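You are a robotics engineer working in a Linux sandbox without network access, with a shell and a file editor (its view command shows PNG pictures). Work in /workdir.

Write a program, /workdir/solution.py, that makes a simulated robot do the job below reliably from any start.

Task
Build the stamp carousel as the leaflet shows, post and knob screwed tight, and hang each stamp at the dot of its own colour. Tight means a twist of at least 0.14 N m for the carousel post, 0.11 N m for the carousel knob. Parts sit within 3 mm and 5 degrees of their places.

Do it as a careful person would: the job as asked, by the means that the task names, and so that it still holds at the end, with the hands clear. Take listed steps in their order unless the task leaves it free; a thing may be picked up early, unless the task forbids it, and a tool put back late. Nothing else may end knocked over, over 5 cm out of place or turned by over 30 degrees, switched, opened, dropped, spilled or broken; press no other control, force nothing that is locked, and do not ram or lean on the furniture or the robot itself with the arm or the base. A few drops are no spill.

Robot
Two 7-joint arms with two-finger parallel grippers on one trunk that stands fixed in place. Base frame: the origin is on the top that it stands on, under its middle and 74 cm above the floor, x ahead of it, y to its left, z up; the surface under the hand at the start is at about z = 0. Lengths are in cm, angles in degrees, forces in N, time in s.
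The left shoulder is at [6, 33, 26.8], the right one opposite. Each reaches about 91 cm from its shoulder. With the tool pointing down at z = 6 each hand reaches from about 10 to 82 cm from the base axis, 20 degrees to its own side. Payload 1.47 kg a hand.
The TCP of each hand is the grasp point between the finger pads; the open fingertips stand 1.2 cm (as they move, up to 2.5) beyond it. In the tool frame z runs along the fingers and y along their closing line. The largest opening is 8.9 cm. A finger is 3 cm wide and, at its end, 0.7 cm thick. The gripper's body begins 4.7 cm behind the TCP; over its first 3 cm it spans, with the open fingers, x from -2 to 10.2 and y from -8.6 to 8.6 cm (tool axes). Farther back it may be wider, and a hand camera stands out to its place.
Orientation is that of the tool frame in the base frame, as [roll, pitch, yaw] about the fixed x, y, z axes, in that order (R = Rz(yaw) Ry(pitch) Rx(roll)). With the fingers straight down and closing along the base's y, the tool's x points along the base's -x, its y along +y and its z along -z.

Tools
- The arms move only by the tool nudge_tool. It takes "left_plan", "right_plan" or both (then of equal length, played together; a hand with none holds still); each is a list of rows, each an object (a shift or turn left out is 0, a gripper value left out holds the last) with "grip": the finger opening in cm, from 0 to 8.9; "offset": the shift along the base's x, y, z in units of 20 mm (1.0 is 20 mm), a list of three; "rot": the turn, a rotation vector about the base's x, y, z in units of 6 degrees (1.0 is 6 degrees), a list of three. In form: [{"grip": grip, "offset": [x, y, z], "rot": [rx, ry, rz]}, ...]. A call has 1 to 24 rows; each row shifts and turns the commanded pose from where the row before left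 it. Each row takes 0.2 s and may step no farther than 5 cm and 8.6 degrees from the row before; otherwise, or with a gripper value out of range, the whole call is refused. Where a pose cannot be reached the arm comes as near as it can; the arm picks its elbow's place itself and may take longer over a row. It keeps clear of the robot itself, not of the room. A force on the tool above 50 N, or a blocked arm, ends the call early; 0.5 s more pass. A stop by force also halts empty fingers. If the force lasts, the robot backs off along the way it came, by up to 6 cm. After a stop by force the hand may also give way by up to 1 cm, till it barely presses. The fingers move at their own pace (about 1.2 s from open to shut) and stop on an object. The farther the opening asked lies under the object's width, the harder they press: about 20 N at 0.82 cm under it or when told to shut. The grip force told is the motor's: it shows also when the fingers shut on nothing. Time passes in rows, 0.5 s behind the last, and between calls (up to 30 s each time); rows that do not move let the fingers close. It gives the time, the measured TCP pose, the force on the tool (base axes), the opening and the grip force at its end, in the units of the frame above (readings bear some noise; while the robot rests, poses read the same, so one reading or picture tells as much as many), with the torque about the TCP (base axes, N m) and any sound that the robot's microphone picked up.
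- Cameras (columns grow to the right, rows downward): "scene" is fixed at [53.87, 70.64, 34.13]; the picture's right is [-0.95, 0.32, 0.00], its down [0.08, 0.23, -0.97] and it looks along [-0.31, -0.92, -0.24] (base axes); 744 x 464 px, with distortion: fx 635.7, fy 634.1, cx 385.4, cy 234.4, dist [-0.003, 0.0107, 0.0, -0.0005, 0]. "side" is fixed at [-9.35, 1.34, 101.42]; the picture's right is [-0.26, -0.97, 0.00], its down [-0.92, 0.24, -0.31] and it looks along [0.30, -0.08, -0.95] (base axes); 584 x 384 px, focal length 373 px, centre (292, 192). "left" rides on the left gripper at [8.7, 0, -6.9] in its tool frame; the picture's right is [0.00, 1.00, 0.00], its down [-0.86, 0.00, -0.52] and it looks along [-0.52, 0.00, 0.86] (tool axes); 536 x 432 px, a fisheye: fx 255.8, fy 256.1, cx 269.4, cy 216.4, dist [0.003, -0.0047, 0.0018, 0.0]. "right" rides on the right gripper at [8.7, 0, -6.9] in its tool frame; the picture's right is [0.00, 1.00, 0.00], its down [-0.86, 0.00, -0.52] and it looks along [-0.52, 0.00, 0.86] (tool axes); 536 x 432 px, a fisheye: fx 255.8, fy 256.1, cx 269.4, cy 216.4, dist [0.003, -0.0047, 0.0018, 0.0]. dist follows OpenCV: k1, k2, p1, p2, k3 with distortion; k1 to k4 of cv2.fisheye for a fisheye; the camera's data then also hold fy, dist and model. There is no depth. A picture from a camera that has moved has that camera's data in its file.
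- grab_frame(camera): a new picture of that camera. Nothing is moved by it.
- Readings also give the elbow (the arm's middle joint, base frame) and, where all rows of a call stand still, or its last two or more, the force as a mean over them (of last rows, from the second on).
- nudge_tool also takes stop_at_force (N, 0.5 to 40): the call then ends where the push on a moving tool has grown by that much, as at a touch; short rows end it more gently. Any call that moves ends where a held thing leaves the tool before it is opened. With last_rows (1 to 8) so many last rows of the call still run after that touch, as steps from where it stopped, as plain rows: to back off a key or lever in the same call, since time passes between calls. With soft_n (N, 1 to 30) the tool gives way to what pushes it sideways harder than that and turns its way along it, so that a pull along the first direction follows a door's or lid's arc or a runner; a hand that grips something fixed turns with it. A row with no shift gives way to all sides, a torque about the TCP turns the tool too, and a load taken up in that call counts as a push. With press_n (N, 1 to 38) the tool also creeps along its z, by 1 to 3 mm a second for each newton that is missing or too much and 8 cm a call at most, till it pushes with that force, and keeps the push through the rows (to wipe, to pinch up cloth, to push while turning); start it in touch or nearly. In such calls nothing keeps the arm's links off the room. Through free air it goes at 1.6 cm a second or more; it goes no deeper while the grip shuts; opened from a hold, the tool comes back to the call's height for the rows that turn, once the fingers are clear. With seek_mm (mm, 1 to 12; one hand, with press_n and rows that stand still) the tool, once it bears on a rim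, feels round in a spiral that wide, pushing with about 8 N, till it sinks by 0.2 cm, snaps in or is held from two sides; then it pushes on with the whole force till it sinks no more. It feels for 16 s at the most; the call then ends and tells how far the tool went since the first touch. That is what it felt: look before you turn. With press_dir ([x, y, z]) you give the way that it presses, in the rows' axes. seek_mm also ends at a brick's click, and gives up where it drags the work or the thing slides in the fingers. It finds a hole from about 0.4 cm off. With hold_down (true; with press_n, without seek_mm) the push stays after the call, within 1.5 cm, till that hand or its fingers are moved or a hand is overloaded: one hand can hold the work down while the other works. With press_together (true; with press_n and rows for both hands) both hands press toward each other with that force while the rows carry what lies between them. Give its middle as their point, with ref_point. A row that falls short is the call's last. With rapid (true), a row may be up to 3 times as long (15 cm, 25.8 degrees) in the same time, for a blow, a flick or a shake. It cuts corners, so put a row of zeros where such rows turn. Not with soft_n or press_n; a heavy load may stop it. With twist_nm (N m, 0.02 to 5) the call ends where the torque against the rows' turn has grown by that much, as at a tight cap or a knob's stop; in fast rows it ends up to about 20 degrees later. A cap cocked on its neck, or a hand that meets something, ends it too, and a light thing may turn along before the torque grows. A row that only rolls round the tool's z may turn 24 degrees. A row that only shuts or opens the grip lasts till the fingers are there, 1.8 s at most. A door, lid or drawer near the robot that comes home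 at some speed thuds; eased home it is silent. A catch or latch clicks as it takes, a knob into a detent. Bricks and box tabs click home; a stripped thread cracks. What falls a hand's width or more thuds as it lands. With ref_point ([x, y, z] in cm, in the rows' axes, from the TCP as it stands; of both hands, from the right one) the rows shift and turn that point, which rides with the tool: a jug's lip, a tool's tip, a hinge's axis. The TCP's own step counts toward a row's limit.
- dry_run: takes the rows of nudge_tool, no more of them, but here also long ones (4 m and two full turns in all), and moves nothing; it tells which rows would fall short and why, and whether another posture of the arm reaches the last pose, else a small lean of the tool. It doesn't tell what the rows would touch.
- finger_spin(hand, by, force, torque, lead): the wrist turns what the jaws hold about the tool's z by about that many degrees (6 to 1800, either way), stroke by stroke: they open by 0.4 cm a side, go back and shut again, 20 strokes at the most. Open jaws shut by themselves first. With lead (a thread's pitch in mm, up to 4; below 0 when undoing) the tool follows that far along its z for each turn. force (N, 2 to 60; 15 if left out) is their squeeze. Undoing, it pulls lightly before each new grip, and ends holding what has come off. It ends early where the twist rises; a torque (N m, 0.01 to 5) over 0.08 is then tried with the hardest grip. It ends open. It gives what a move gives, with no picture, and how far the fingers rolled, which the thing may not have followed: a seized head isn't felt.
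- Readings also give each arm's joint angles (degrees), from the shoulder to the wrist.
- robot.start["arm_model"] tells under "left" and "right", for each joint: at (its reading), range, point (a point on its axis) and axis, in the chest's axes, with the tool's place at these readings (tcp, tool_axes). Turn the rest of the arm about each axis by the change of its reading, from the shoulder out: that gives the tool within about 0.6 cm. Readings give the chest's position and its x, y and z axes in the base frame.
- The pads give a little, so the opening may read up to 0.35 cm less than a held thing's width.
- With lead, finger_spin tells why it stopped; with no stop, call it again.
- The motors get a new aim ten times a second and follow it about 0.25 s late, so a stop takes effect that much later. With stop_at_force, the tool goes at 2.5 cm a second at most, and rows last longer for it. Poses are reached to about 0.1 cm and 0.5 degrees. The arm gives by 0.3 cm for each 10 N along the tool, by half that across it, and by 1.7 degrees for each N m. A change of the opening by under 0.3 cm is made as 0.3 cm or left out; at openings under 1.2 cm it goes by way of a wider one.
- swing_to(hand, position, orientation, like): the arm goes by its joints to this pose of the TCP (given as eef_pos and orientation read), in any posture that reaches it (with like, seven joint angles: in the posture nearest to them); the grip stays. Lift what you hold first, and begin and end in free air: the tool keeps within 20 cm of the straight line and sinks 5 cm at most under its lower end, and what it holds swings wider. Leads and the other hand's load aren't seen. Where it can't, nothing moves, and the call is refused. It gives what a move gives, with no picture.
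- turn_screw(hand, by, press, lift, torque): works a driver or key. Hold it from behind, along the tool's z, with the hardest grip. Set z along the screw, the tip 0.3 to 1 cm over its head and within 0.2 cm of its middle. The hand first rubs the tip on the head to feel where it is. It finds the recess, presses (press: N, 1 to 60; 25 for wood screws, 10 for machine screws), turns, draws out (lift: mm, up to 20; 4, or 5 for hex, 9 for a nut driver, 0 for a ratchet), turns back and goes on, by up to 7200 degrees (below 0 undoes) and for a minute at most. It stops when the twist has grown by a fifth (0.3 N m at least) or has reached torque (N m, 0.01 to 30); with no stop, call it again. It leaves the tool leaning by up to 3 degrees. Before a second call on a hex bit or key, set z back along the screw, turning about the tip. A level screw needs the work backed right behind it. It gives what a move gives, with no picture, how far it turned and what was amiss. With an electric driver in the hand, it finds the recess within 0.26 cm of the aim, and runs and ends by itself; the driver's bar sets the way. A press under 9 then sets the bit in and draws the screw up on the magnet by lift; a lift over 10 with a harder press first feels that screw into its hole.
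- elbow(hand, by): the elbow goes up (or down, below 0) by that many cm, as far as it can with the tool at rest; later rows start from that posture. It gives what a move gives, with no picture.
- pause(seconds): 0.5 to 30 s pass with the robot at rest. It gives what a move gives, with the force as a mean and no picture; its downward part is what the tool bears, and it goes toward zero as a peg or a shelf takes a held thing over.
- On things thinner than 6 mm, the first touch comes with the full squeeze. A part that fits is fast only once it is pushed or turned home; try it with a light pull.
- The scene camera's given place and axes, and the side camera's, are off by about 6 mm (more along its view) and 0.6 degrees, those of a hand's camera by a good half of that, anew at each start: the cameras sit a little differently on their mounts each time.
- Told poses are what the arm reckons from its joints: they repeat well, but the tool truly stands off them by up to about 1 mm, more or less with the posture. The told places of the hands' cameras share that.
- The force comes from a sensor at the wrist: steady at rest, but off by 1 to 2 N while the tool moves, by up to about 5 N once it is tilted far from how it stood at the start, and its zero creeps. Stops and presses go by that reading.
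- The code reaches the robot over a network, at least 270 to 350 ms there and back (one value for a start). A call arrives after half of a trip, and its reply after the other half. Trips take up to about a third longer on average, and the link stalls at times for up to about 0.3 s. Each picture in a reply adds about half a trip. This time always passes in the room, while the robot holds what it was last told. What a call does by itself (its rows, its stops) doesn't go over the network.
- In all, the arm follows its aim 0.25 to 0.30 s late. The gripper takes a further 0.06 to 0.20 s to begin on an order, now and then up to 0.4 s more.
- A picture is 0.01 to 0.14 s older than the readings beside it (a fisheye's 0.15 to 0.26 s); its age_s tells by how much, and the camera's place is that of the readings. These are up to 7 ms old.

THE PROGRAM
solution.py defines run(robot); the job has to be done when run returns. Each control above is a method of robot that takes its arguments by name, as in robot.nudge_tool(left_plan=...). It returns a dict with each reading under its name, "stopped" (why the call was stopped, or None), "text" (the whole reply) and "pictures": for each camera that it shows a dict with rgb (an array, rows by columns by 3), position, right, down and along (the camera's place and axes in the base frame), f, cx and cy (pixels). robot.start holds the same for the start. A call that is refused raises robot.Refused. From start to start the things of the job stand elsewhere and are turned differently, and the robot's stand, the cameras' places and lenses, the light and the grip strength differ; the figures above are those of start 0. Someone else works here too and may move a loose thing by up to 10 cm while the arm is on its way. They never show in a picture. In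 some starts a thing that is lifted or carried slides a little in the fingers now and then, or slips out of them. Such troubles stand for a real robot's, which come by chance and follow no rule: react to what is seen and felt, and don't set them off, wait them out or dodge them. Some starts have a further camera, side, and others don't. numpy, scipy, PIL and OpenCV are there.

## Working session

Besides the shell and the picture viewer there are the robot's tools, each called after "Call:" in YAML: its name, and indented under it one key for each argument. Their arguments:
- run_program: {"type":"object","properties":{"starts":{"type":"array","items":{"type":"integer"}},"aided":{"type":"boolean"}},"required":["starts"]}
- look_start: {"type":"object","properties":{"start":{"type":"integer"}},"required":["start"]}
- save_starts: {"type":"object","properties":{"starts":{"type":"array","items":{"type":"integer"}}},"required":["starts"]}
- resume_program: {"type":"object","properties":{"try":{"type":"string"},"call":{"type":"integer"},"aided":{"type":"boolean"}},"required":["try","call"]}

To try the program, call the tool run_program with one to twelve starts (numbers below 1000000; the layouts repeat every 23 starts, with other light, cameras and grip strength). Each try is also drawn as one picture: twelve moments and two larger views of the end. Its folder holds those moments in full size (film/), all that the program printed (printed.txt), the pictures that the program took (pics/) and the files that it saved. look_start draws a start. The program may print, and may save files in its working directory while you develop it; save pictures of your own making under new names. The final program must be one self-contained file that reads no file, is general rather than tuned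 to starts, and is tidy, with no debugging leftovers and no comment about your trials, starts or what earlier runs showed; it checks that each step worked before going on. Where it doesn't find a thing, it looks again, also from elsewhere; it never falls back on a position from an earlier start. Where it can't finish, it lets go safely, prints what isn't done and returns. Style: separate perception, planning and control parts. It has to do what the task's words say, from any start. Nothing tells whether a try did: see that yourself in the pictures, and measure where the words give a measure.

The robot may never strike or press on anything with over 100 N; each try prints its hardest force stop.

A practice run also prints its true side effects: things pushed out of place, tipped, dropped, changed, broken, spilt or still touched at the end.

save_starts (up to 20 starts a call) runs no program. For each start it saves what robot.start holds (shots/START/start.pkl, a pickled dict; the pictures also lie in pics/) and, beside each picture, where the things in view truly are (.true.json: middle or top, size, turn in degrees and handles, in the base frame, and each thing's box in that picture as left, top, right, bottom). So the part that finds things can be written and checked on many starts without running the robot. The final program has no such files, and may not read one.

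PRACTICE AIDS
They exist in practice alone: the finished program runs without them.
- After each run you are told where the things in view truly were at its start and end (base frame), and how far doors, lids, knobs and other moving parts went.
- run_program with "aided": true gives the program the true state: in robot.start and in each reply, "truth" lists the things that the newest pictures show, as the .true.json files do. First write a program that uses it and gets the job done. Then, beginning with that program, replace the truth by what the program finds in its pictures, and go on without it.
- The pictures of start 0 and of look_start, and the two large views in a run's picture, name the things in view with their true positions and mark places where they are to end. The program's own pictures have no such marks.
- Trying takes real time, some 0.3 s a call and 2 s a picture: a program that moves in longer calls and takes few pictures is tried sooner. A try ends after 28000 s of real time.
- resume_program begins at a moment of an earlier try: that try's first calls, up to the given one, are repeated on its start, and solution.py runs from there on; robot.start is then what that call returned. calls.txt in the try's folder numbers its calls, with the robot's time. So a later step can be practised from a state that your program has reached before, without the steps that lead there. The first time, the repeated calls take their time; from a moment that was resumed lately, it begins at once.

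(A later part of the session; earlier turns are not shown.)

```bash
cd /workdir && cat src/62_hand.py src/70_job.py
```

```text
class NoWay(Trouble):
    """The arm has no free way to do what is asked."""


class Missing(Trouble):
    """Something is not where it was last seen."""


class Hopeless(Trouble):
    """Trying again at once would not help."""


class Hand:
    """An arm with its camera and what it holds, moving among the things on the bench."""
    BERTH = 2.2  # that the robot keeps between its two arms

    def __init__(self, arm, other, bench):
        self.arm, self.other, self.bench = arm, other, bench
        self.mount, self.rng = Mount(), np.random.default_rng(0)
        self._load, self.way_out = None, []

    @property
    def load(self):
        """What the fingers hold, in the tool's frame."""
        return self._load if self.arm.held_width else None

    def obstacles(self, ignoring=()):
        cameras, other = fixed_cameras(self.arm.robot.start["pictures"]), self.other.spheres() + (0, 0, 0, self.BERTH)
        return Obstacles(self.bench, np.vstack([fixtures(), cameras, other]), ignoring)

    def planner(self, gap=None, ignoring=(), loaded=False, ease=0.0):
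        tool = hand_spheres(gap or self.arm.gap)
        if loaded and self.load:
            tool = np.vstack([tool, np.pad(self.load.hull, ((0, 0), (0, 1)), constant_values=0.4)])
        return Planner(self.arm.chain, self.obstacles(ignoring), tool, self.rng, ease, self.arm.shunned)

    def withdraw(self):
        """Back out of close quarters."""
        while self.way_out:
            self.arm.move(self.way_out.pop(), step=1.0)

    def go(self, choices):
        """Swing to the first of the choices that there is a way to, and return its tag. For a grasp, open first."""
        self.withdraw()
        failed, refused = [], []
        for _, posture, tag in choices:
            if len(failed) > 5:
                break
            if sum(joint_distance(posture, other) < 40 for other in failed) < 2:
                gap = tag.opening if isinstance(tag, Grasp) else None
                way = self.planner(gap, loaded=True).way(self.arm.joints, posture)
                if way and gap:
                    self.arm.open(gap)
                if way and all(self.arm.swing(stop) for stop in way):
                    return tag
                failed.append(posture)
                refused += [self.arm.chain.pose(posture)] if way else []
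        self.arm.shunned += refused
        raise NoWay("the arm has no free way there")

    def park(self):
        """Go high up on this hand's own side of the table."""
        def choices_at(x, y):
            options = [(0.0, [Pose(np.array([x + ahead, y, 38.0]), tool_rotation(side))], None)
                       for ahead in (0, 6) for side in (180, 225, 135, 270)]
            return self.planner(loaded=True).choices(options, self.arm.joints)[:2]

        self.withdraw()
        wall = self.bench.room.walls[0].point[1]
        places = {"left": [(6, 68), (30, 50), (32, 34)], "right": [(30, wall + 15), (30, wall + 27), (30, wall + 39)]}
        self.go(choice for place in places[self.arm.side] for choice in choices_at(*place))

    def look(self):
        """Take a picture; what the hand holds is measured in it."""
        self.arm.rest()
        body = np.vstack([fixtures(), self.other.spheres(), self.arm.spheres(hand=False)])
        picture = Picture(self.arm.frame(), self.arm.pose, self.arm.gap, self.mount, body)
        if self.load:
            self._load = fit_in_hand(self.load, picture)
            picture.load = [self.load.at(picture.tool @ self.load.pose)]
        return picture

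    def view(self, point, distance, sides, lean=5.0):
        """Look at a point from one of the sides."""
        self.withdraw()
        self.go(self.planner(loaded=True).choices(view_options(point, distance, sides, lean), self.arm.joints, 2))
        return self.look()

    def peek(self):
        """If there is room, take a picture from a little aside, where the hand hides other things, and come back."""
        here = self.arm.aim
        sides = heading(here.yaw + np.array([90, -90, 135, -135, 180, 45, -45]))
        there, room = self.planner(loaded=True, ease=0.4).roomiest(
            here, [here.shifted(5.5 * side + 3.0 * UP) for side in sides], self.arm.joints)
        if room < 0:
            return []
        self.arm.move(there)
        picture = self.look()
        self.arm.move(here)
        return [picture]

    def close_on(self, thing, grasp):
        """Go in from above and shut the fingers on the thing."""
        above, grip = grasp.approach(thing)
        self.way_out = [above]
        self.arm.move(above.toward(grip, 0.25))
        if self.arm.move(grip, step=0.5, touch=6.0):
            raise Missing(f"the fingers met something on their way to the {thing.shape.name}")
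        if abs(self.arm.shut() - grasp.width) > 0.45:
            self.arm.open(grasp.opening)
            raise Missing(f"the fingers did not find the {thing.shape.name}")

    def take(self, thing, grasp):
        """Grip a thing and bring it clear; if it is stuck, leave it."""
        self.close_on(thing, grasp)
        grip, back = self.arm.aim, self.arm.aim.toward(self.way_out[0], 0.5)
        self.bench.forget(thing.shape)
        self._load, self.arm.held_width = thing.at(grasp.pose.inverse()), self.arm.gap
        for shift in grasp.exit:
            self.way_out = [back.shifted(shift)]
            if self.arm.move(grip.shifted(shift), 1.0, 9.0) and self.arm.move(grip.shifted(shift), 0.3, 9.0):
                self.arm.move(grip, 0.3, 6.0)
                self.release(self.held())
                raise Missing(f"the {thing.shape.name} is stuck")
        self.way_out = []

    def bring(self, pose, step=1.5, touch=None):
        """Move the held part straight to the pose; with touch, tell whether it met something."""
        return self.arm.move(pose @ self.load.pose.inverse(), step, touch)

    def held(self):
        return self.load.at(self.arm.pose @ self.load.pose)

    def lower(self, height, step):
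        """Let the held part down to that height, and tell whether it met something on the way."""
        drop = (self.arm.aim @ self.load.pose).pos[2] - height
        return drop > 0 and self.arm.move(self.arm.aim.shifted(-drop * UP), step, 4.0)

    def is_caught(self):
        """Rock the held part just clear of what it rests on, and feel whether it is held from both sides."""
        middle, pushes = self.arm.aim.shifted(0.05 * UP), []
        side = unit(middle.rot[:, 1] * (1, 1, 0))
        self.arm.move(middle)
        for shift in (0.18, -0.18):
            self.arm.move(middle.shifted(shift * side))
            self.arm.rest()
            pushes.append(self.arm.force @ side)
        self.arm.move(middle)
        return pushes[1] - pushes[0] > 1.5

    def release(self, thing, mounted=False):
        """Let go of the held part, which now rests as the given thing."""
        grasp = Grasp(thing.pose.inverse() @ self.arm.aim, self.arm.gap)
        ways_out = [replace(grasp, slant=slant).approach(thing)[0] for slant in (1.0, 0.4, 0.0)]
        planner = self.planner(grasp.opening, [thing.shape], ease=0.7)
        self.way_out = [planner.roomiest(self.arm.aim, ways_out, self.arm.joints)[0]]
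        self.bench.put(thing, mounted)
        self.arm.open(grasp.opening)
# =============================================================================
# The job
# =============================================================================

# Where the survey looks: x, distance from the wall, and the side that the camera is on.
SURVEY = [(28, 40, 90), (40, 40, 180), (36, 62, 180), (28, 60, -90), (16, 62, 0), (16, 40, 0),
          (18, 18, 20), (28, 18, 90), (40, 18, 160)]
STAMP_ORDER = {LARGE_DISC: (0, 4, 2, 6, 1, 5, 3, 7), SMALL_DISC: (0, 2, 1, 3)}
LEAD = {POST: 1.25, KNOB: 1.0}
# Twists in N m: what counts as tight, how much more is put on, and how much the post's rod takes from the fingers.
TIGHT, RESERVE, ROD_TWIST = {POST: 0.14, KNOB: 0.11}, 0.045, 0.07
MOST_SPINS, WRENCH_STROKE = 30, 10.0
# Where a thread is felt for, from where it was seen: along the tool's x and along its closing line.
PROBES = [(0, 0), (0.25, 0), (-0.25, 0), (0, 0.2), (0, -0.2), (0.5, 0), (-0.5, 0), (0.25, 0.2), (-0.25, -0.2),
          (0.25, -0.2), (-0.25, 0.2), (0.75, 0), (-0.75, 0)]
# How near its place a stamp has to be seen, as a distance and an angle: when just hung, later, at the least,
# and to be set right without taking it out.
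WELL_PLACED, STILL_PLACED, TOLERANCE, IN_FORK = (0.175, 3.3), (0.21, 3.9), (0.3, 5.0), (1.5, 60.0)
ELBOW_ROOM = 12.5


class Builder:
    """Works through the leaflet with the right hand; the left one only fetches what the right can't get at."""
    ATTEMPTS = 8

    def __init__(self, robot):
        right, left = Arm(robot, "right"), Arm(robot, "left")
        self.bench = Bench(Room.around(right.spheres()))
        self.right, self.left = Hand(right, left, self.bench), Hand(left, right, self.bench)
        self.hand, self.tight, self.stale = self.left, set(), True

    @property
    def arm(self):
        return self.hand.arm

    # ---- The course of the job

    def build(self):
        self.bench.note_wall([self.right.look()])
        self.attempt("make room round the foot", self.make_room)
        self.fasten(POST)
        self.attempt("put the large disc on", self.stack, LARGE_DISC)
        self.fill(LARGE_DISC)
        self.attempt("put the spacer on", self.stack, SPACER)
        self.attempt("put the small disc on", self.stack, SMALL_DISC)
        self.fasten(KNOB)
        self.fill(LARGE_DISC, SMALL_DISC)

    def attempt(self, what, step, *arguments):
        """Do a step, and after any trouble back out, take stock if need be, and try again, at times with a new grip."""
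        for number in range(self.ATTEMPTS):
            try:
                self.work_with(self.right)
                if number in (2, 4, 6):
                    self.empty_hand()
                return step(*arguments)
            except Trouble as trouble:
                print(f"Trying to {what}: {trouble}.")
                self.stale |= isinstance(trouble, (Missing, Dropped))
                if isinstance(trouble, Hopeless):
                    break
        raise Trouble(f"could not {what}")

    def work_with(self, hand):
        """Make this the working hand; the other one is emptied and taken out of the way."""
        if hand is not self.hand:
            self.empty_hand()
            self.hand.park()
            self.hand = hand

    def fasten(self, shape):
        self.attempt(f"put the {shape.name} on", self.stack, shape)
        self.attempt(f"screw the {shape.name} tight", self.screw, shape)

    def fill(self, *discs):
        """Hang the stamps crosswise, so that the carousel stays in balance, till all are seen in place."""
        stamps = [disc.stamps[k] for disc in discs for k in STAMP_ORDER[disc]]
        for limits in (STILL_PLACED, STILL_PLACED, STILL_PLACED, TOLERANCE):
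            self.attempt("inspect the discs", self.inspect, discs)
            amiss = [stamp for stamp in stamps if not self.bench.sits_well(stamp, *limits)]
            if not amiss:
                return
            for stamp in amiss if limits is not TOLERANCE else ():
                with contextlib.suppress(Trouble):
                    self.attempt(f"hang the {stamp.name}", self.hang, stamp)
        raise Trouble("not all stamps would go to their places")

    def undone(self):
        missing = [shape for shape in SEAT if shape not in self.bench.mounted]
        missing += [stamp for stamp in DISC_OF if not self.bench.sits_well(stamp, *TOLERANCE)]
        return ([f"{shape.name} not in place" for shape in missing]
                + [f"{shape.name} not tight" for shape in TIGHT if shape not in self.tight])

    def finish(self):
        """Put down what the hand still holds, and take the hand away."""
        self.attempt("put a part down", self.empty_hand)
        self.attempt("take the hand away", self.right.park)

    # ---- Looking

    def survey(self, distance, aside):
        pictures = []
        for x, from_wall, side in SURVEY:
            point = np.array([x, self.bench.room.walls[0].point[1] + from_wall, 0.0])
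            try:
                pictures.append(self.hand.view(point, distance, [side + aside]))
            except NoWay:
                continue
            if not self.bench.calibrated and len(pictures) > 1:
                self.bench.note_wall(pictures)
        if len(pictures) < 3:
            raise NoWay("the camera can't be brought over the table")
        return pictures

    def take_stock(self):
        """Survey the table, and do it again from other sides while a part of the kit is not found."""
        pictures, held = [], self.hand.load and self.hand.load.shape
        for distance, aside in ((38, 0), (32, 90), (30, -90)):
            pictures += self.survey(distance, aside)
            self.bench.take_stock(pictures, held)
            if self.bench.is_complete(held):
                break
        self.stale = False

    def locate(self, shape):
        """Where the thing is. After a surprise the table is surveyed first."""
        if self.stale or not {shape, FOOT} <= set(self.bench.things):
            self.take_stock()
        for needed in (FOOT, shape):
            if needed not in self.bench.things:
                raise Hopeless(f"the {needed.name} is nowhere to be seen")
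        return self.bench.things[shape]

    def read_label(self, stamp):
        """Look at a stamp's faces till it is plain which one has the label."""
        for distance in (20, 24, 17):
            thing = self.locate(stamp)
            if thing.label < 0.3:
                sides = thing.pose.yaw + np.array([0, 180]) if abs(thing.pose.rot[2, 0]) < 0.7 else range(0, 360, 90)
                if not self.bench.refit(stamp, [self.hand.view(thing.pose(UP), distance, sides, -10)]):
                    self.miss([stamp])

    def check_place(self, shape, pictures):
        """Measure a part from near by, if need be from a second place, and look whether its neighbours are there."""
        if shape in self.bench.mounted:
            self.follow_carousel(pictures, DISC_OF.get(shape))
            there = shape not in DISC_OF or self.bench.refit_mounted(shape, pictures)
        else:
            there = self.bench.refit(shape, pictures) or self.bench.refit(shape, pictures + self.hand.peek())
        self.miss(self.bench.gone(pictures[0]) if there else [shape])

    def miss(self, shapes):
        for shape in shapes:
            if self.bench.doubt(shape):
                raise Missing(f"the {shape.name} is no longer in its place")

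    def follow_carousel(self, pictures, disc=None):
        """Bring the carousel's pose up to date from pictures taken near it."""
        refit = self.bench.refit_carousel
        if not (refit(pictures, disc) or refit(pictures + self.hand.peek(), disc)):
            raise Missing("the carousel is no longer in its place")

    def check_mounted(self, shape, pictures):
        """Measure a part on the carousel; if the pictures don't show it there, it is lost."""
        is_disc = shape in STAMP_ORDER
        if not is_disc:
            self.follow_carousel(pictures, DISC_OF.get(shape))
        if not (self.bench.refit_carousel(pictures, shape) if is_disc else self.bench.refit_mounted(shape, pictures)):
            self.bench.forget(shape)
            raise Missing(f"the {shape.name} is not on the carousel")

    def views_round(self, point, distance, sides, lean):
        """Pictures of a point from those of the sides that the camera can get to."""
        pictures = []
        for side in sides:
            with contextlib.suppress(NoWay):
                pictures.append(self.hand.view(point, distance, [side], lean))
        return pictures

    def inspect(self, discs):
        """Look at the hanging stamps from all round."""
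        self.empty_hand()
        middle = self.locate(FOOT).pose((0, 0, np.mean([SEAT[disc] for disc in discs]) - 1.5))
        pictures = self.views_round(middle, 23, range(0, 360, 60), -15)
        for disc in discs:
            self.follow_carousel(pictures, disc)
            for stamp in self.bench.mounted.intersection(disc.stamps):
                if not self.bench.refit_mounted(stamp, pictures):
                    self.bench.forget(stamp)

    # ---- Carrying

    def reach_for(self, shape, plan):
        """Bring the open hand over the thing and check its place. Returns the thing and the grasp."""
        for _ in range(3):
            before = self.locate(shape)
            self.hand.withdraw()
            grasp = self.hand.go(plan(before))
            self.check_place(shape, [self.hand.look()])
            if pose_distance(before.pose, self.bench.things[shape].pose) < 1.2:
                return self.bench.things[shape], grasp
        raise Trouble(f"the {shape.name} does not stay in its place")

    def pick(self, shape, routes, ease=0.0):
        """Take a part in a way that suits one of the routes that the function gives."""
        def plan(thing):
            ways_clear = exits(thing, self.bench, self.hand.obstacles([shape]))
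            for handle in thing.handles + (thing.shape.end_handles if ease and not thing.stands else []):
                planner = self.hand.planner(handle.width + handle.spare, [shape], ease=ease)
                yield from plan_pick(planner, thing, handle, ways_clear, self.free(shape, routes()), self.arm.joints)

        self.hand.take(*self.reach_for(shape, plan))

    def free(self, shape, routes):
        obstacles = self.hand.obstacles([shape, FOOT, *self.bench.mounted])
        return [route for route in routes if route_is_free(route, shape, obstacles)]

    def carry(self, routes, follow):
        """Bring the held part to the start of a route and measure it there. Returns the route."""
        hand, shape = self.hand, self.hand.load.shape
        for _ in range(3):
            self.locate(FOOT)
            hand.withdraw()
            planner, options = hand.planner(self.arm.gap + SPARE, ease=0.4), self.free(shape, routes())
            route = options[hand.go(plan_place(planner, shape, hand.load.pose, options, self.arm.joints))]
            start = self.arm.aim
            follow([hand.look()])
            route = min(routes(), key=lambda other: pose_distance(other[-1], route[-1]))
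            if pose_distance(tool_path(route, hand.load.pose, shape)[0], start) < 2.5:
                hand.way_out = [start]
                return route
        raise Trouble(f"the {shape.name} or its place does not keep still")

    def fetch(self, shape, routes, follow):
        """Get the part to the start of a route. If there is no way, prepare for a better grip."""
        if self.hand.load and self.hand.load.shape is not shape:
            self.empty_hand()
        try:
            if not self.hand.load:
                if shape in DISC_OF:
                    self.read_label(shape)
                self.pick(shape, routes)
            route = self.carry(routes, follow)
            if self.hand.load.support < SEEN:
                raise NoWay(f"the {shape.name} sits oddly in the fingers")
            return route
        except NoWay as trouble:
            if shape in DISC_OF and self.bench.sits_well(shape, *TOLERANCE):
                raise Hopeless(f"the {shape.name} can't be hung any better") from trouble
            self.set_aside(shape)
            self.make_room()
            raise

    def set_aside(self, shape):
        """Move a part to a free spot of the table.

        If the hand has no way to it, its neighbours are moved first, and at last the left hand tries.
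        """
        moved = self.move_to_free_spot(shape)
        if not moved and not self.hand.load:
            place = self.locate(shape).middle
            for neighbour in self.bench.neighbours(shape):
                moved = moved or self.move_to_free_spot(neighbour, [place]) and self.move_to_free_spot(shape)
        if not moved and not self.hand.load:
            self.work_with(self.left)
            moved = self.move_to_free_spot(shape)
            self.work_with(self.right)
        if not moved:
            raise Hopeless(f"the {shape.name} can't be moved to a free spot")

    def move_to_free_spot(self, shape, away_from=()):
        """Put a part down in the open, upright or else lying, and tell whether the hand had a way to."""
        hand = self.hand
        near = (hand.held() if hand.load else self.locate(shape)).middle * (1, 1, 0)
        ways = [([UPRIGHT], shape.radius), (shape.falls, shape.height / 2 + 1)]
        for ease, (rests, size) in itertools.product((0.0, 0.7), ways):
            spots = free_spots(self.bench, hand.obstacles([shape]), near, max(size, 2.5), away_from)
            if rests is shape.falls:
                planner = self.right.planner(shape.handle.width + SPARE, [shape])
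                spots = handy_spots(planner, spots, self.right.arm.joints) if ease == 0 else spots
            routes = functools.partial(table_routes, spots, shape, rests)
            with contextlib.suppress(NoWay):
                if not hand.load:
                    self.pick(shape, routes, ease)
                place = self.carry(routes, lambda pictures: self.miss(self.bench.gone(pictures[0])))[-1]
                if hand.bring(place.shifted((3.5 if is_held_endwise(hand.load) else 1.5) * UP), 0.5, 5.0):
                    raise Missing("the free spot is taken")
                hand.bring(place.shifted(-0.3 * UP), 0.08, 2.5)
                hand.release(hand.load.at(place))
                return True
        return False

    def empty_hand(self):
        if self.hand.load:
            self.set_aside(self.hand.load.shape)

    def make_room(self):
        """Move the parts that stand where the carousel and the hand will need the room."""
        self.empty_hand()
        centre = self.locate(FOOT).pose.pos
        for shape in self.bench.loose():
            if shape not in (POST, LARGE_DISC) and norm((self.locate(shape).middle - centre)[:2]) < ELBOW_ROOM:
                self.set_aside(shape)

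    # ---- The stack

    def stack(self, shape):
        """Put a part down over the stud or the post, as far as it goes without turning."""
        hand = self.hand
        self.locate(FOOT)
        if shape in self.bench.mounted:
            return
        _, entry, seat = self.fetch(shape, lambda: stack_routes(self.bench, shape), self.follow_carousel)
        self.arm.settle(entry @ hand.load.pose.inverse())
        hand.way_out.append(self.arm.aim)
        if not (self.catch_thread(shape) if shape in LEAD else self.slip_over(shape)):
            raise Trouble(f"the {shape.name} does not go down to its seat")
        hand.release(hand.load.at(seat), mounted=True)
        if shape not in LEAD:
            hand.withdraw()
            self.check_mounted(shape, [hand.look()])

    def slip_over(self, shape):
        """Lower a part along the post, slowly at its tip and at the end, and tell whether it came to its seat."""
        seat, before = SEAT[shape], np.inf
        for _ in range(4):
            for height, step in ((TIP[shape] - 1.5, 0.12), (seat + 0.9, 0.4), (seat - 0.4, 0.1)):
                if self.hand.lower(height, step):
                    break
            height = self.hand.held().pose.pos[2]
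            if height < seat + 0.3 or before - 0.1 < height < seat + 1.0:
                return True
            before = height
            self.arm.seek(6.0)
        return False

    def catch_thread(self, shape):
        """Set a part on its thread, at one place after another till it is felt to be caught."""
        entry, height = self.arm.aim, 0.0
        for offset in PROBES:
            self.arm.settle(entry.shifted(turn(UP, azimuth(entry.rot[:, 1]) - 90) @ (*offset, height)))
            bears = self.hand.lower(SEAT[shape] - 0.8, 0.08)
            if bears and self.hand.held().pose.pos[2] > TIP[shape] + 0.4:
                bears = self.hand.lower(SEAT[shape] - 0.8, 0.08)
            if bears and self.hand.is_caught():
                return True
            self.arm.move(self.arm.aim.shifted(1.3 * UP))
            height = self.arm.aim.pos[2] - entry.pos[2]
        return False

    def screw(self, shape):
        """Spin a part down its thread from above; what the rod can't take of the twist goes in by the collar."""
        def from_above(thing):
            upright = [grasp for grasp in grasps(thing, shape.handle) if grasp.pose.tilt > 179]
            return self.plan_grip(thing, upright)

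        centred = self.arm.aim.tilt > 177 and norm((self.arm.aim.pos - self.bench.seat(shape).pos)[:2]) < 0.25
        if self.stale or not (centred and self.hand.way_out):
            self.hand.close_on(*self.reach_for(shape, from_above))
            self.arm.open(shape.handle.width + SPARE)
        for _ in range(MOST_SPINS):
            seated, tight = self.arm.spin(LEAD[shape], ROD_TWIST if shape is POST else TIGHT[shape] + RESERVE)
            self.hand.way_out = [self.arm.aim.shifted(9.0 * UP)]
            if seated:
                break
        if not (tight and shape is KNOB):
            self.wrench(shape, COLLAR if shape is POST else shape.handle)
        self.tight.add(shape)

    def plan_grip(self, thing, candidates, onward=lambda grip: grip):
        """Choices for gripping a mounted part, such that the tool can go on to where the function says."""
        planner = self.hand.planner(candidates[0].opening, [thing.shape])
        paths = {grasp: grasp.path(thing) for grasp in candidates}
        options = [(grasp.cost, [*path, onward(path[-1])], grasp) for grasp, path in paths.items()]
        return planner.choices(options, self.arm.joints)

    def wrench(self, shape, handle):
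        """Turn a part clockwise, stroke by stroke, till it bears the wanted twist and some more."""
        def swept(grip):
            return grip.turned(turn(UP, -WRENCH_STROKE), self.bench.seat(shape).pos)

        self.hand.close_on(*self.reach_for(shape, lambda thing: self.plan_grip(thing, grasps(thing, handle), swept)))
        grip, twist = self.arm.aim, 0.0
        for reserve in np.linspace(RESERVE, RESERVE / 3, 10):
            self.arm.shut()
            self.arm.move(swept(grip))
            twist = max(twist, self.arm.unload(handle.width + handle.spare, self.bench.seat(shape).pos))
            self.arm.move(grip)
            if twist >= TIGHT[shape] + reserve:
                return
        raise Trouble(f"the {shape.name} does not take the twist")

    # ---- The stamps

    def hang(self, stamp):
        """Slide a stamp into the fork with its colour, or set it right there, and check how it hangs."""
        self.locate(FOOT)
        if self.bench.sits_well(stamp, *WELL_PLACED):
            return
        if not (self.bench.sits_well(stamp, *IN_FORK) and self.straighten(stamp)):
            self.slide(self.fetch(stamp, lambda: hanging_routes(self.bench, stamp),
                                  lambda pictures: self.follow_carousel(pictures, DISC_OF[stamp])))
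        self.hand.withdraw()
        pictures, seat = [self.hand.look()], self.bench.seat(stamp)
        self.follow_carousel(pictures, DISC_OF[stamp])
        if not (self.bench.refit_mounted(stamp, pictures) and self.bench.sits_well(stamp, *WELL_PLACED)):
            pictures += self.views_round(seat(3 * UP), 17, (seat.yaw - 35, seat.yaw + 35), -15)
            self.check_mounted(stamp, pictures)
        if not self.bench.sits_well(stamp, *WELL_PLACED):
            raise Trouble(f"the {stamp.name} hangs off its place")

    def straighten(self, stamp):
        """Lift a stamp just off its fork and set it down right. Tells whether the hand had a way to."""
        def place():
            return hanging_routes(self.bench, stamp)[0][-1]

        def plan(thing):
            motion = place().shifted(lift) @ thing.pose.inverse()
            for handle in thing.handles:
                yield from self.plan_grip(thing, grasps(thing, handle), lambda grip: motion @ grip)

        hand, lift = self.hand, 0.4 * UP
        self.empty_hand()
        try:
            thing, grasp = self.reach_for(stamp, plan)
        except NoWay:
            return False
        hand.take(thing, replace(grasp, exit=(lift,)))
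        hand.way_out = grasp.approach(thing)[:1]
        hand.bring(place().shifted(lift), 0.2, 3.5)
        hand.bring(place(), 0.1, 3.5)
        hand.release(hand.load.at(place()), mounted=True)
        return True

    def slide(self, route):
        """Take the held stamp along the route, feeling for anything in the way, and leave it at its end."""
        hand = self.hand
        for pose in route[1:-1]:
            if pose_distance(pose @ hand.load.pose.inverse(), self.arm.aim) > 0.05:
                hand.way_out.append(self.arm.aim)
                if hand.bring(pose, 0.4, 3.5) and hand.bring(pose, 0.2, 3.5):
                    raise Trouble(f"the {hand.load.shape.name} met something on its way in")
        for step in (0.2, 0.1):
            if not hand.bring(route[-1], step, 3.5) or hand.held().pose.pos[2] < route[-1].pos[2] + 0.5 - step:
                return hand.release(hand.load.at(route[-1]), mounted=True)
        raise Trouble(f"the {hand.load.shape.name} does not go down into its fork")


def run(robot):
    builder = Builder(robot)
    for part in (builder.build, builder.finish):
        try:
            part()
        except Trouble as trouble:
            print(f"Stopping: {trouble}.")
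    undone = builder.undone()
    print("Not done: " + ", ".join(undone) + "." if undone else "The carousel is built and all stamps hang.")
```

```bash
cd /workdir && cat src/30_bench.py src/28_find.py
```

```text
class Bench:
    """What is known of the table: the room, the parts of the kit, and whatever else stands there."""

    def __init__(self, room):
        self.room, self.clutter, self.calibrated = room, None, False
        self.things, self.mounted, self._doubted, self._last_seen = {}, set(), {}, {}

    def others(self, *shapes):
        return [thing for shape, thing in self.things.items() if shape not in shapes]

    def loose(self):
        return [shape for shape in self.things if shape.handle and shape not in self.mounted]

    def is_complete(self, held):
        """Whether the leaflet and all parts are accounted for, and the loose ones were seen clearly."""
        return (self.room.leaflet is not Room.FENCE and set(KIT) <= {held, *self.things}
                and all(self.things[shape].support > 0.45 for shape in self.loose()))

    def neighbours(self, shape, reach=16.0):
        """The loose parts near a part, the nearest first."""
        apart = {other: norm(self.things[other].middle - self.things[shape].middle) - other.radius
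                 for other in self.loose() if other is not shape}
        return sorted((other for other in apart if apart[other] < reach), key=apart.get)

    def forget(self, shape):
        if shape in self.things:
            self._last_seen[shape] = self.things.pop(shape).middle
        self.mounted.discard(shape)

    def seat(self, shape):
        """Where a part belongs on the carousel as that now stands."""
        if shape in DISC_OF:
            return self.things[DISC_OF[shape]].pose @ DISC_OF[shape].place_of(shape)
        yaw = self.things[LARGE_DISC].pose.yaw if shape is SMALL_DISC else 0.0
        return Pose.upright(*self.things[FOOT].pose.pos[:2], SEAT[shape], yaw)

    def put(self, thing, mounted=False):
        """Note where a thing is; what rides on it goes along."""
        shape = thing.shape
        if shape in self.things and (shape is FOOT or shape in self.mounted):
            motion = thing.pose @ self.things[shape].pose.inverse()
            riders = self.mounted if shape is FOOT else [s for s in self.mounted if DISC_OF.get(s) is shape]
            self.things.update({s: self.things[s].at(motion @ self.things[s].pose) for s in riders})
        self.things[shape] = thing
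        self.mounted |= {shape} if mounted else set()

    def note_wall(self, pictures):
        wall = find_wall(pictures)
        self.room = replace(self.room, walls=(wall,)) if wall else self.room

    def refit(self, shape, pictures, needed=SEEN):
        """Look for a resting thing where it was last seen, and tell whether it is there."""
        others, views = self.others(shape), best_views(self.things[shape], pictures)
        thing, score = fit_on_table(self.things[shape], views, 0.7, others) if views else (None, 0.0)
        if score > needed:
            self.put(read_label(thing, pictures, others))
        return score > needed

    def gone(self, picture):
        """The loose parts that the picture shows to have left their places."""
        return [shape for shape in self.loose() if norm(self.things[shape].middle - picture.camera.pos) < 40
                and has_vanished(self.things[shape], picture, self.others(shape))]

    def doubt(self, shape):
        """Note that a picture did not show a part, and tell whether that is news: a survey outweighs one picture."""
        before, self._doubted[shape] = self._doubted.get(shape, np.inf), self.things[shape].middle
        return norm(self._doubted[shape] - before) > 0.6

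    def refit_carousel(self, pictures, disc=None):
        """Follow the carousel by the given disc, else by its highest one or its foot, and tell whether it is seen."""
        disc = disc or next((disc for disc in (SMALL_DISC, LARGE_DISC) if disc in self.mounted), None)
        if not disc:
            return self.refit(FOOT, pictures)
        level = self.things[disc].at(Pose.upright(*self.seat(disc).pos, self.things[disc].pose.yaw))
        others = self.others(disc)
        thing = fit_on_post(level, best_views(level, pictures), others)
        outline = sum(len(Trace(thing, picture, others, 1).points) for picture in pictures) * EDGE_SPACING
        seen = outline > 25 and thing.support > (0.4 if paint_match(thing, pictures, others) > 0.45 else 0.52)
        if seen:
            self._put_disc(thing)
        return seen

    def _put_disc(self, thing):
        self.put(self.things[FOOT].at(Pose.upright(*thing.middle[:2])))
        self.put(thing)

    def refit_mounted(self, shape, pictures, needed=0.7 * SEEN):
        """Measure a part that isn't a disc on the carousel, and tell whether it is seen near its seat.

        Only pictures from several sides can show that a stamp has spun far round in its fork.
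        """
        span = (0.7, 0.4, 0.05, 2, 2, 16) if shape in DISC_OF else (0.2, 0.2, 0.8, 0, 0, 0)
        spins = (0, -30, 30, -60, 60, 90) if shape in DISC_OF and len(pictures) > 2 else (0,)
        seat, others = self.seat(shape), self.others(shape)
        backward = shape in self.mounted and abs(wrap(self.things[shape].pose.yaw - seat.yaw)) > 90
        guesses = [Thing(shape, seat @ Pose.upright(0, 0, yaw=180 * backward + spin), label=0.5 - abs(spin) / 180)
                   for spin in spins]
        views = best_views(guesses[0], pictures, 3)
        fits = [fit(guess, views, span, guess.pose @ Pose(shape.handle.height * UP), others) for guess in guesses]
        thing = max(fits, key=lambda other: other.support + 0.06 * (other is fits[0]))
        seen = thing.support * paint_match(thing, views, others) > needed if views else False
        if seen:
            self.put(read_label(thing, views, others), mounted=True)
        return seen

    def sits_well(self, stamp, distance, angle):
        """Whether a stamp was last seen in its fork, within that distance and angle of its place."""
        if stamp not in self.mounted:
            return False
        seat, thing = self.seat(stamp), self.things[stamp]
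        return (norm(thing.middle - thing.at(seat).middle) < distance
                and norm(rotvec(thing.pose.rot @ seat.rot.T)) < angle)

    def take_stock(self, pictures, held=None):
        """Check every resting thing against the pictures of a survey, and seek those that are not there."""
        mount = pictures[0].mount
        if not self.calibrated:
            foot, _ = find(FOOT, Evidence(pictures, self.room), [], FOOT.stands)
            if not foot:
                return
            calibrate(mount, [foot], pictures, (4, 3, 2, 1.5, 1))
            self.note_wall(pictures)
        if self.room.leaflet is Room.FENCE:
            self.room = replace(self.room, leaflet=find_leaflet(pictures, self.room.walls[0]) or Room.FENCE)
        evidence = Evidence(pictures, self.room)
        if self.mounted and not self.refit_carousel(pictures):
            self._seek_carousel(evidence)
        elsewhere = {held, FOOT, *self.mounted} if self.mounted else {held}
        missing = [shape for shape in KIT
                   if shape not in elsewhere and not (shape in self.things and self.refit(shape, pictures, 0.45))]
        for shape in missing:
            self.forget(shape)
        for shape in missing:
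            self._seek(shape, evidence)
        if not self.calibrated:
            for thing in calibrate(mount, [thing for thing in self.others() if thing.stands], pictures, (1.5, 1, 0.8)):
                self.put(thing)
            self.calibrated = True
        self.clutter = Clutter(evidence, self.others(), self.room)

    def _seek_carousel(self, evidence):
        shape = LARGE_DISC if LARGE_DISC in self.mounted else FOOT
        thing, score = find(shape, evidence, [], [Pose(SEAT.get(shape, 0.0) * UP)])
        if score > SEEN * 0.7:
            self.put(thing) if shape is FOOT else self._put_disc(thing)

    def _seek(self, shape, evidence):
        known = self.others(shape)
        if DISC_OF.get(shape) in self.mounted and self.refit_mounted(shape, evidence.pictures, SEEN):
            return
        thing, score = find(shape, evidence, known, shape.stands)
        if score < PLAIN and shape.falls:
            thing, score = max((thing, score), find(shape, evidence, known, shape.falls), key=lambda pair: pair[1])
        if score < PLAIN and shape in self._last_seen and shape.handle:
            places = [self._last_seen[shape], *(other.middle for other in known if other.shape is FOOT)]
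            astray, match = find_astray(shape, evidence, known, places)
            thing, score = (astray, match) if match > max(score + 0.12, 0.42) else (thing, score)
        if score > SEEN and not (shape in DISC_OF and is_other_stamp(thing, evidence.pictures, known)):
            self.put(read_label(thing, evidence.pictures, known))
# Scores of a fit from which a thing counts as seen, and as plainly seen.
SEEN, PLAIN = 0.33, 0.55


def tones(rgb):
    """Colours in the terms of PAINTS."""
    red, green, blue = np.moveaxis(np.log(rgb + 0.03), -1, 0)
    return np.stack([(red + green + blue) / 3, red - green, blue - green], -1)


def likeness(tone, paint):
    """From one where the tone is that of the paint to zero where it is clearly another."""
    middle, leeway = np.array(PAINTS[paint], np.float32)
    excess = (np.abs(tone - middle) - leeway).clip(0) / (0.35 * leeway + (0.0, 0.012, 0.015))
    return np.exp(-(excess ** 2).sum(-1))


class Evidence:
    """What several pictures together say of the space over the table.

    odds tell how likely a thing is at each place: it is seldom beside the leaflet and never in a wall.
    """
    CELL, LEVELS = 0.4, 50

    def __init__(self, pictures, room):
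        self.pictures, self.wall = pictures, room.walls[0]
        self.points = grid(np.arange(-8, 68, self.CELL), self.wall.point[1] + np.arange(-6, 92, self.CELL))
        ahead = room.leaflet.distance(self.points)
        self.odds = (self.wall.distance(self.points) > 0.3) * (ahead > -9) * np.where(ahead > -1, 1.0, 0.7)
        self._levels, self._layers = {}, {}

    def level(self, index):
        """For each picture the tones at that height, and where it shows them."""
        if index not in self._levels:
            points = self.points + (index + 0.5) * self.CELL * UP
            self._levels[index] = (
                np.array([tones(picture.colours(points)) for picture in self.pictures], np.float16),
                np.array([picture.shows(points) for picture in self.pictures]))
        return self._levels[index]

    def layer(self, paint, index):
        """The share of the pictures that show the paint at each point of that height. Broad wood is no stamp's."""
        if (paint, index) not in self._layers:
            tone, seen = self.level(index)
            share = ((likeness(tone, paint) * seen).sum(0) / (seen.sum(0) + 1)).astype(np.float32)
            self._layers[paint, index] = ndimage.white_tophat(share, 9) if paint == "wood" else share
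        return self._layers[paint, index]

    def vacant(self, things):
        """Which cells of the space are outside the things."""
        cells = np.ones((*self.points.shape[:2], self.LEVELS), bool)
        heights = (np.arange(self.LEVELS)[:, None] + 0.5) * self.CELL * UP
        for thing in things:
            near = norm((self.points - thing.middle)[..., :2]) < norm((thing.hull - thing.middle)[:, :2]).max() + 1.5
            cells[near] &= barrel_distance(self.points[near][:, None] + heights, barrels_of([thing])) > 0.1
        return cells

    def _mean_over(self, paint, offsets, vacant):
        width, depth = self.points.shape[:2]
        total = np.zeros((width, depth), np.float32)
        for i, j, k in np.floor(offsets / self.CELL + (0.5, 0.5, 0)).astype(int).clip((-99, -99, 0), None):
            source = np.s_[max(i, 0):width + min(i, 0), max(j, 0):depth + min(j, 0)]
            target = np.s_[max(-i, 0):width - max(i, 0), max(-j, 0):depth - max(j, 0)]
            total[target] += self.layer(paint, k)[source] * (1 if vacant is None else vacant[source][..., k])
        return total / len(offsets)

    def matches(self, shape, rest, vacant):
        """The likeliest poses of a shape that rests in that way in and over vacant cells, with their scores."""
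        vacant = vacant if rest is ON_PLATE else np.logical_and.accumulate(vacant, 2)
        painted = shape.lying_probes if rest.tilt else shape.probes
        probes = [(paint, rest(points), vacant) for paint, points in painted]
        probes += [("plate" if rest is ON_PLATE else "bare", surround(shape, rest) + floor_of(rest) * UP, None)]
        period = shape.period if rest.tilt < 1 or rest.tilt > 179 else 360
        reach = max(norm(points[:, :2]).max() for _, points, _ in probes)
        best, yaws = np.full(self.odds.shape, -np.inf), np.zeros(self.odds.shape)
        for yaw in np.arange(0, max(period, 1), np.clip(50 / reach, 5, 20)):
            score = np.mean([np.log(0.08 + self._mean_over(paint, points @ turn(UP, yaw).T, cells))
                             for paint, points, cells in probes], 0)
            yaws[score > best] = yaw
            best = np.maximum(best, score)
        best = np.exp(best) * self.odds
        peaks = np.argwhere(best == ndimage.maximum_filter(best, 7))
        peaks = peaks[np.argsort(-best[tuple(peaks.T)])[:20]]
        return [(best[i, j], Pose.upright(*self.points[i, j, :2], yaw=yaws[i, j]) @ rest) for i, j in peaks]

    def free_matches(self, shape, lead, vacant, count=3000):
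        """Likely poses of any kind in the vacant cells, the best first.

        They are sought round the blobs of one of the shape's paints, the one with the number lead.
        """
        def score(middles, rots):
            total = 1.0 * (middles[:, 2] + (rots[:, 2] @ (shape.hull - core).T).min(1) > -0.4)
            for (_, points), volume in zip(probes, volumes):
                cells = (middles[:, None] + (points - core) @ rots.transpose(0, 2, 1) - corner) / self.CELL
                total *= 0.08 + ndimage.map_coordinates(volume, np.moveaxis(cells, -1, 0), order=1).mean(1)
            return total

        probes, corner = shape.lying_probes, self.points[0, 0] + self.CELL / 2 * UP
        core = probes[lead][1].mean(0)
        volumes = [np.stack([self.layer(paint, k) for k in range(vacant.shape[2])], -1) for paint, _ in probes]
        volumes[lead] = (volumes[lead] - 2 * ndimage.uniform_filter(volumes[lead], 13, mode="constant")).clip(0)
        volumes = [volume * vacant for volume in volumes]
        dense, rng, matches = ndimage.uniform_filter(volumes[lead], 3), np.random.default_rng(0), []
        peaks = np.argwhere((dense == ndimage.maximum_filter(dense, 9)) & (dense > 0.15))
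        for peak in peaks[np.argsort(-dense[tuple(peaks.T)])[:15]]:
            middles, rots = corner + peak * self.CELL, np.eye(3)
            for shift, angle in ((0.6, 180), (0.3, 20), (0.15, 10)):
                turns = Rotation.from_rotvec(rng.normal(0, angle, (count, 3)), degrees=True).as_matrix()
                middles = np.resize(middles, (count, 3)) + rng.normal(0, shift, (count, 3))
                rots = turns @ np.resize(rots, turns.shape)
                scores = score(middles, rots)
                best = np.argsort(-scores)[:40]
                middles, rots = middles[best], rots[best]
            matches.append((scores.max(), Pose(middles[0] - rots[0] @ core, rots[0])))
        return [pose for _, pose in sorted(matches, key=lambda match: -match[0])]


def floor_of(rest):
    return rest.pos[2] if rest is ON_PLATE else 0.0


@functools.lru_cache(maxsize=None)
def surround(shape, rest):
    """Points on the table just round a resting shape."""
    hulls = [cv2.convexHull(rest(points)[:, :2].astype(np.float32)) for _, points in shape.filling]
    plan = np.vstack(hulls)[:, 0]
    around = np.random.default_rng(0).uniform(plan.min(0) - 1.5, plan.max(0) + 1.5, (600, 2))
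    apart = np.array([min(-cv2.pointPolygonTest(hull, point, True) for hull in hulls) for point in around])
    return np.pad(scattered(around[(apart > 0.5) & (apart < 1.0)], 20), ((0, 0), (0, 1)))


def best_views(thing, pictures, count=5):
    """The pictures that show the thing largest."""
    points = thing.pose(np.vstack([points for _, points in thing.shape.probes]))
    size = [picture.shows(points).mean() / norm(picture.camera.pos - thing.pose.pos) for picture in pictures]
    return [pictures[i] for i in np.argsort(size)[::-1][:count] if size[i] > 0]


def paint_match(thing, pictures, others=()):
    """How well the pictures show the thing's paints where they belong. Dots may bear a sheen; a near hand shades."""
    shares, weights = [], []
    shaded = any(norm(picture.tool.pos - thing.middle) < 16 for picture in pictures)
    for paint, points in thing.shape.probes:
        points, own = thing.pose(points), [solid for solid in thing.shape.solids if solid.paint in (paint, "sheet")]
        rgb = np.vstack([picture.colours(points)[picture.shows(points, [thing, *others], own)] for picture in pictures])
        readings = [rgb] + shaded * [1.6 * rgb] + (len(points) == 1) * [(rgb - 0.15).clip(0), (rgb - 0.3).clip(0)]
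        if len(rgb):
            shares.append(likeness(tones(np.array(readings)), paint).max(0).mean())
            weights.append(min(len(rgb) / len(points), 0.5))
    return float(np.exp(np.average(np.log(0.08 + np.array(shares)), weights=weights))) if shares else 0.0


def has_vanished(thing, picture, others):
    """Whether the picture shows bare table where the thing should be."""
    points = thing.pose(np.vstack([points for _, points in thing.shape.probes]))
    seen = picture.shows(points, others)
    return (seen.mean() > 0.8 and likeness(tones(picture.colours(points[seen])), "bare").mean() > 0.7
            and paint_match(thing, [picture], others) < 0.35)


def is_other_stamp(stamp, pictures, others):
    """Whether what was taken for this stamp looks clearly more like one of another colour."""
    views = best_views(stamp, pictures)
    match = {shape: paint_match(Thing(shape, stamp.pose), views, others) for shape in DISC_OF}
    return max(match.values()) > match[stamp.shape] + 0.15


def read_label(stamp, pictures, others=()):
    """A stamp with its front on the side that looks less like bare wood; any other thing as it is."""
    if stamp.shape not in DISC_OF:
        return stamp
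    along = np.linspace(-1, 1, 7) * (stamp.shape.length / 2 - 0.6)
    lead = stamp.label
    for side, picture in itertools.product((1, -1), pictures):
        face = stamp.pose([(side * 0.98, y, z) for y in along for z in (0.55, 0.72, 0.9)])
        ray, seen = picture.camera.pos - face.mean(0), picture.shows(face, [stamp, *others])
        pixels = picture.focal[0] * side * (ray @ stamp.pose.rot[:, 0]) / (ray @ ray)
        if pixels > 1.5 and seen.mean() > 0.5:
            _, red, blue = tones(picture.colours(face[seen])).mean(0)
            lead += side * np.clip(0.27 - (red - blue), -0.1, 0.1) * min(pixels - 1.5, 4.0)
    return replace(stamp, pose=stamp.pose @ Pose.upright(0, 0, yaw=0 if lead >= 0 else 180), label=abs(lead))


def fit_on_table(thing, pictures, reach, others=()):
    """Fit a resting thing, which can only slide and turn. Returns it with a score up to about one."""
    turns = thing.shape.period or not thing.stands
    span, frame = (reach, reach, 0, 0, 0, 16 if turns else 0), Pose.upright(*thing.middle[:2])
    best = fit(thing, pictures, span, frame, others)
    if isinstance(thing.shape, Stamp) and thing.stands and best.support < 0.6:
        turned = [best.at(best.pose @ Pose.upright(0, 0, yaw=yaw)) for yaw in (-60, -30, 30, 60, 90)]
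        best = max([best] + [fit(stamp, pictures, span, frame, others) for stamp in turned], key=lambda t: t.support)
    return best, best.support * paint_match(best, pictures, others)


def fit_on_post(disc, pictures, others):
    """Fit a mounted disc, which spins and rocks.

    Its dots tell which fork is which, but only pictures from several sides show them reliably;
    with fewer, the disc is taken to have turned as little as may be.
    """
    def spun(thing, angle):
        return thing.at(thing.pose @ Pose.upright(0, 0, yaw=angle))

    best = fit(disc, pictures, (0.15, 0.15, 0.12, 2.5, 2.5, 10), others=others)
    if best.support < 0.55:
        rough = max((fit(spun(disc, angle), pictures, (0.7, 0.7, 0, 0, 0, 10), others=others)
                     for angle in np.arange(0, disc.shape.bearings[1], 15)), key=lambda thing: thing.support)
        again = fit(rough, pictures, (0.15, 0.15, 0.12, 2.5, 2.5, 3), others=others)
        best = again if again.support > best.support + 0.05 else best
    alike = [spun(best, angle) for angle in disc.shape.bearings]
    if len(pictures) > 3:
        return max(alike, key=lambda thing: paint_match(thing, pictures, others))
    return min(alike, key=lambda thing: abs(wrap(thing.pose.yaw - disc.pose.yaw)))


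def is_held_endwise(load):
    """Whether the pads close along a held thing's axis, so that it may swing down about it."""
    return abs(load.pose.axis[1]) > 0.9


def fit_in_hand(load, picture):
    """Fit a held thing, given in the tool's frame.

    The thing is taken to sit as it was gripped, but for a small slide along its axis, unless the picture plainly
    shows it elsewhere. One picture says little about depth, so a move along the line of sight needs more proof.
    """
    shape, thing, closing = load.shape, load.at(picture.tool @ load.pose), picture.tool.rot[:, 1]
    if is_held_endwise(load):
        return load
    axis = unit(thing.pose.axis - (thing.pose.axis @ closing) * closing)
    frame = Pose(picture.tool((0, 0, PAD_DEPTH)), np.column_stack([np.cross(closing, axis), closing, axis]))
    swing, spin = min(3.0, 14.0 / max(shape.handle.height, shape.radius)), 12 if shape.period else 0
    sight = unit(thing.middle - picture.camera.pos)
    play = max(0.1, 0.4 * norm(np.cross(sight, axis))) if shape in (KNOB, *DISC_OF) else 0.4
    snug, wide = (0.3 * (shape in DISC_OF.values()), 0.06, play, 0.5, swing, spin), (0.9, 0.06, 1.2, 0.5, 9, spin)
    down, sags = unit(closing[2] * closing - UP), np.arange(0, min(shape.height - shape.handle.height + 0.8, 3.5), 0.6)
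    near, *lower = (fit(thing.at(thing.pose.shifted(sag * down)), [picture], snug, frame) for sag in sags)
    sunk = max(near, *lower, key=lambda other: other.support)
    far = max(sunk, *(fit(other, [picture], wide, frame) for other in (thing, sunk)),
              key=lambda other: other.support + 0.12 * (other is sunk))
    proof = 0.15 if norm(np.cross(far.hull - near.hull, sight)).max() > 0.4 else 0.3
    best = far if near.support < min(far.support - proof, 0.7) else near
    return best.at(picture.tool.inverse() @ best.pose) if best.support > SEEN else replace(load, support=best.support)


def find(shape, evidence, known, rests):
    """The best match for the shape where no known thing is, and its score; None and 0 if none."""
    vacant = evidence.vacant(known)
    matches = sorted((match for rest in rests for match in evidence.matches(shape, rest, vacant)), key=lambda m: -m[0])
    found = [(None, 0.0)]
    for rank, (score, pose) in enumerate(matches[:24]):
        plain = max(match for _, match in found) > PLAIN
        if score < 0.25 or plain and (rank > 3 or score < 0.7 * matches[0][0]):
            break
        thing = Thing(shape, pose)
        thing, match = fit_on_table(thing, best_views(thing, evidence.pictures), 0.9, known)
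        found.append((thing, match * (evidence.wall.distance(thing.hull).min() > -0.5)))
    return max(found, key=lambda pair: pair[1])


def find_astray(shape, evidence, known, places):
    """Like find, for a shape that has come to lean or lie on something else, not far from one of the places."""
    near = (np.min([norm(evidence.points - place) for place in places], 0) < 20) & (evidence.odds > 0)
    vacant, found = evidence.vacant(known)[..., :34] & near[..., None], [(None, 0.0)]
    for lead in range(len(shape.probes[:2])):
        for rough in evidence.free_matches(shape, lead, vacant)[:2]:
            views = best_views(Thing(shape, rough), evidence.pictures)
            for spin in range(0, 180 if shape in DISC_OF else 1, 45) if views else ():
                thing = Thing(shape, rough @ Pose.upright(0, 0, yaw=spin))
                for span in ((0.6, 0.6, 0.6, 14, 14, 25), (0.3, 0.3, 0.3, 6, 6, 10)):
                    thing = fit(thing, views, span, Pose(thing.middle, thing.pose.rot), known)
                found.append((thing, thing.support * paint_match(thing, views, known)))
    return max(found, key=lambda pair: pair[1])


class Clutter:
    """Whatever else stands on the table: the space through which no picture shows bare table."""
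    LEVELS = range(1, 36, 2)

    def __init__(self, evidence, known, room):
        ground = evidence.points + 0.6 * UP
        solid = (barrel_distance(ground, barrels_of(known)) > 1.6) & (room.distance(ground) > 1.5)
        layers = []
        for index in self.LEVELS:
            tone, seen = evidence.level(index)
            bare = ((likeness(tone, "bare") > 0.5) & seen).sum(0)
            solid = ndimage.binary_opening(solid & (seen.sum(0) > 1) & (bare <= 0.15 * seen.sum(0)), np.ones((2, 2)))
            layers.append(ndimage.maximum_filter(solid, 2)[::2, ::2])
        self.cell, self.corner = 2 * evidence.CELL, ground[0, 0]
        free = ~np.stack(layers, -1)
        self.field = ndimage.distance_transform_edt(free) * self.cell - 0.6 if not free.all() else free * 100.0

    def distance(self, points):
        cells = (points - self.corner) / self.cell
        inside = cells.clip(0, np.array(self.field.shape) - 1)
        return np.hypot(ndimage.map_coordinates(self.field, np.moveaxis(inside, -1, 0), order=1).clip(0),
                        norm(cells - inside) * self.cell)


def barrels_of(things):
    """The enclosing cylinders of things, in the base frame."""
    return np.vstack([np.zeros((0, 7))] + [
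        np.column_stack([thing.pose(b[:, :3]), thing.pose(b[:, 3:6]), b[:, 6]])
        for thing in things for b in [thing.shape.barrels]])


def barrel_distance(points, barrels):
    """Distance from each point to the nearest of the cylinders."""
    if not len(barrels):
        return np.full(points.shape[:-1], np.inf)
    middle, along = (barrels[:, :3] + barrels[:, 3:6]) / 2, barrels[:, 3:6] - barrels[:, :3]
    height = points @ unit(along).T - (middle * unit(along)).sum(1)
    squared = (points ** 2).sum(-1)[..., None] - 2 * points @ middle.T + (middle ** 2).sum(1) - height ** 2
    out, over = np.sqrt(squared.clip(0)) - barrels[:, 6], np.abs(height) - norm(along) / 2
    return (np.hypot(out.clip(0), over.clip(0)) + np.maximum(out, over).clip(None, 0)).min(-1)
```

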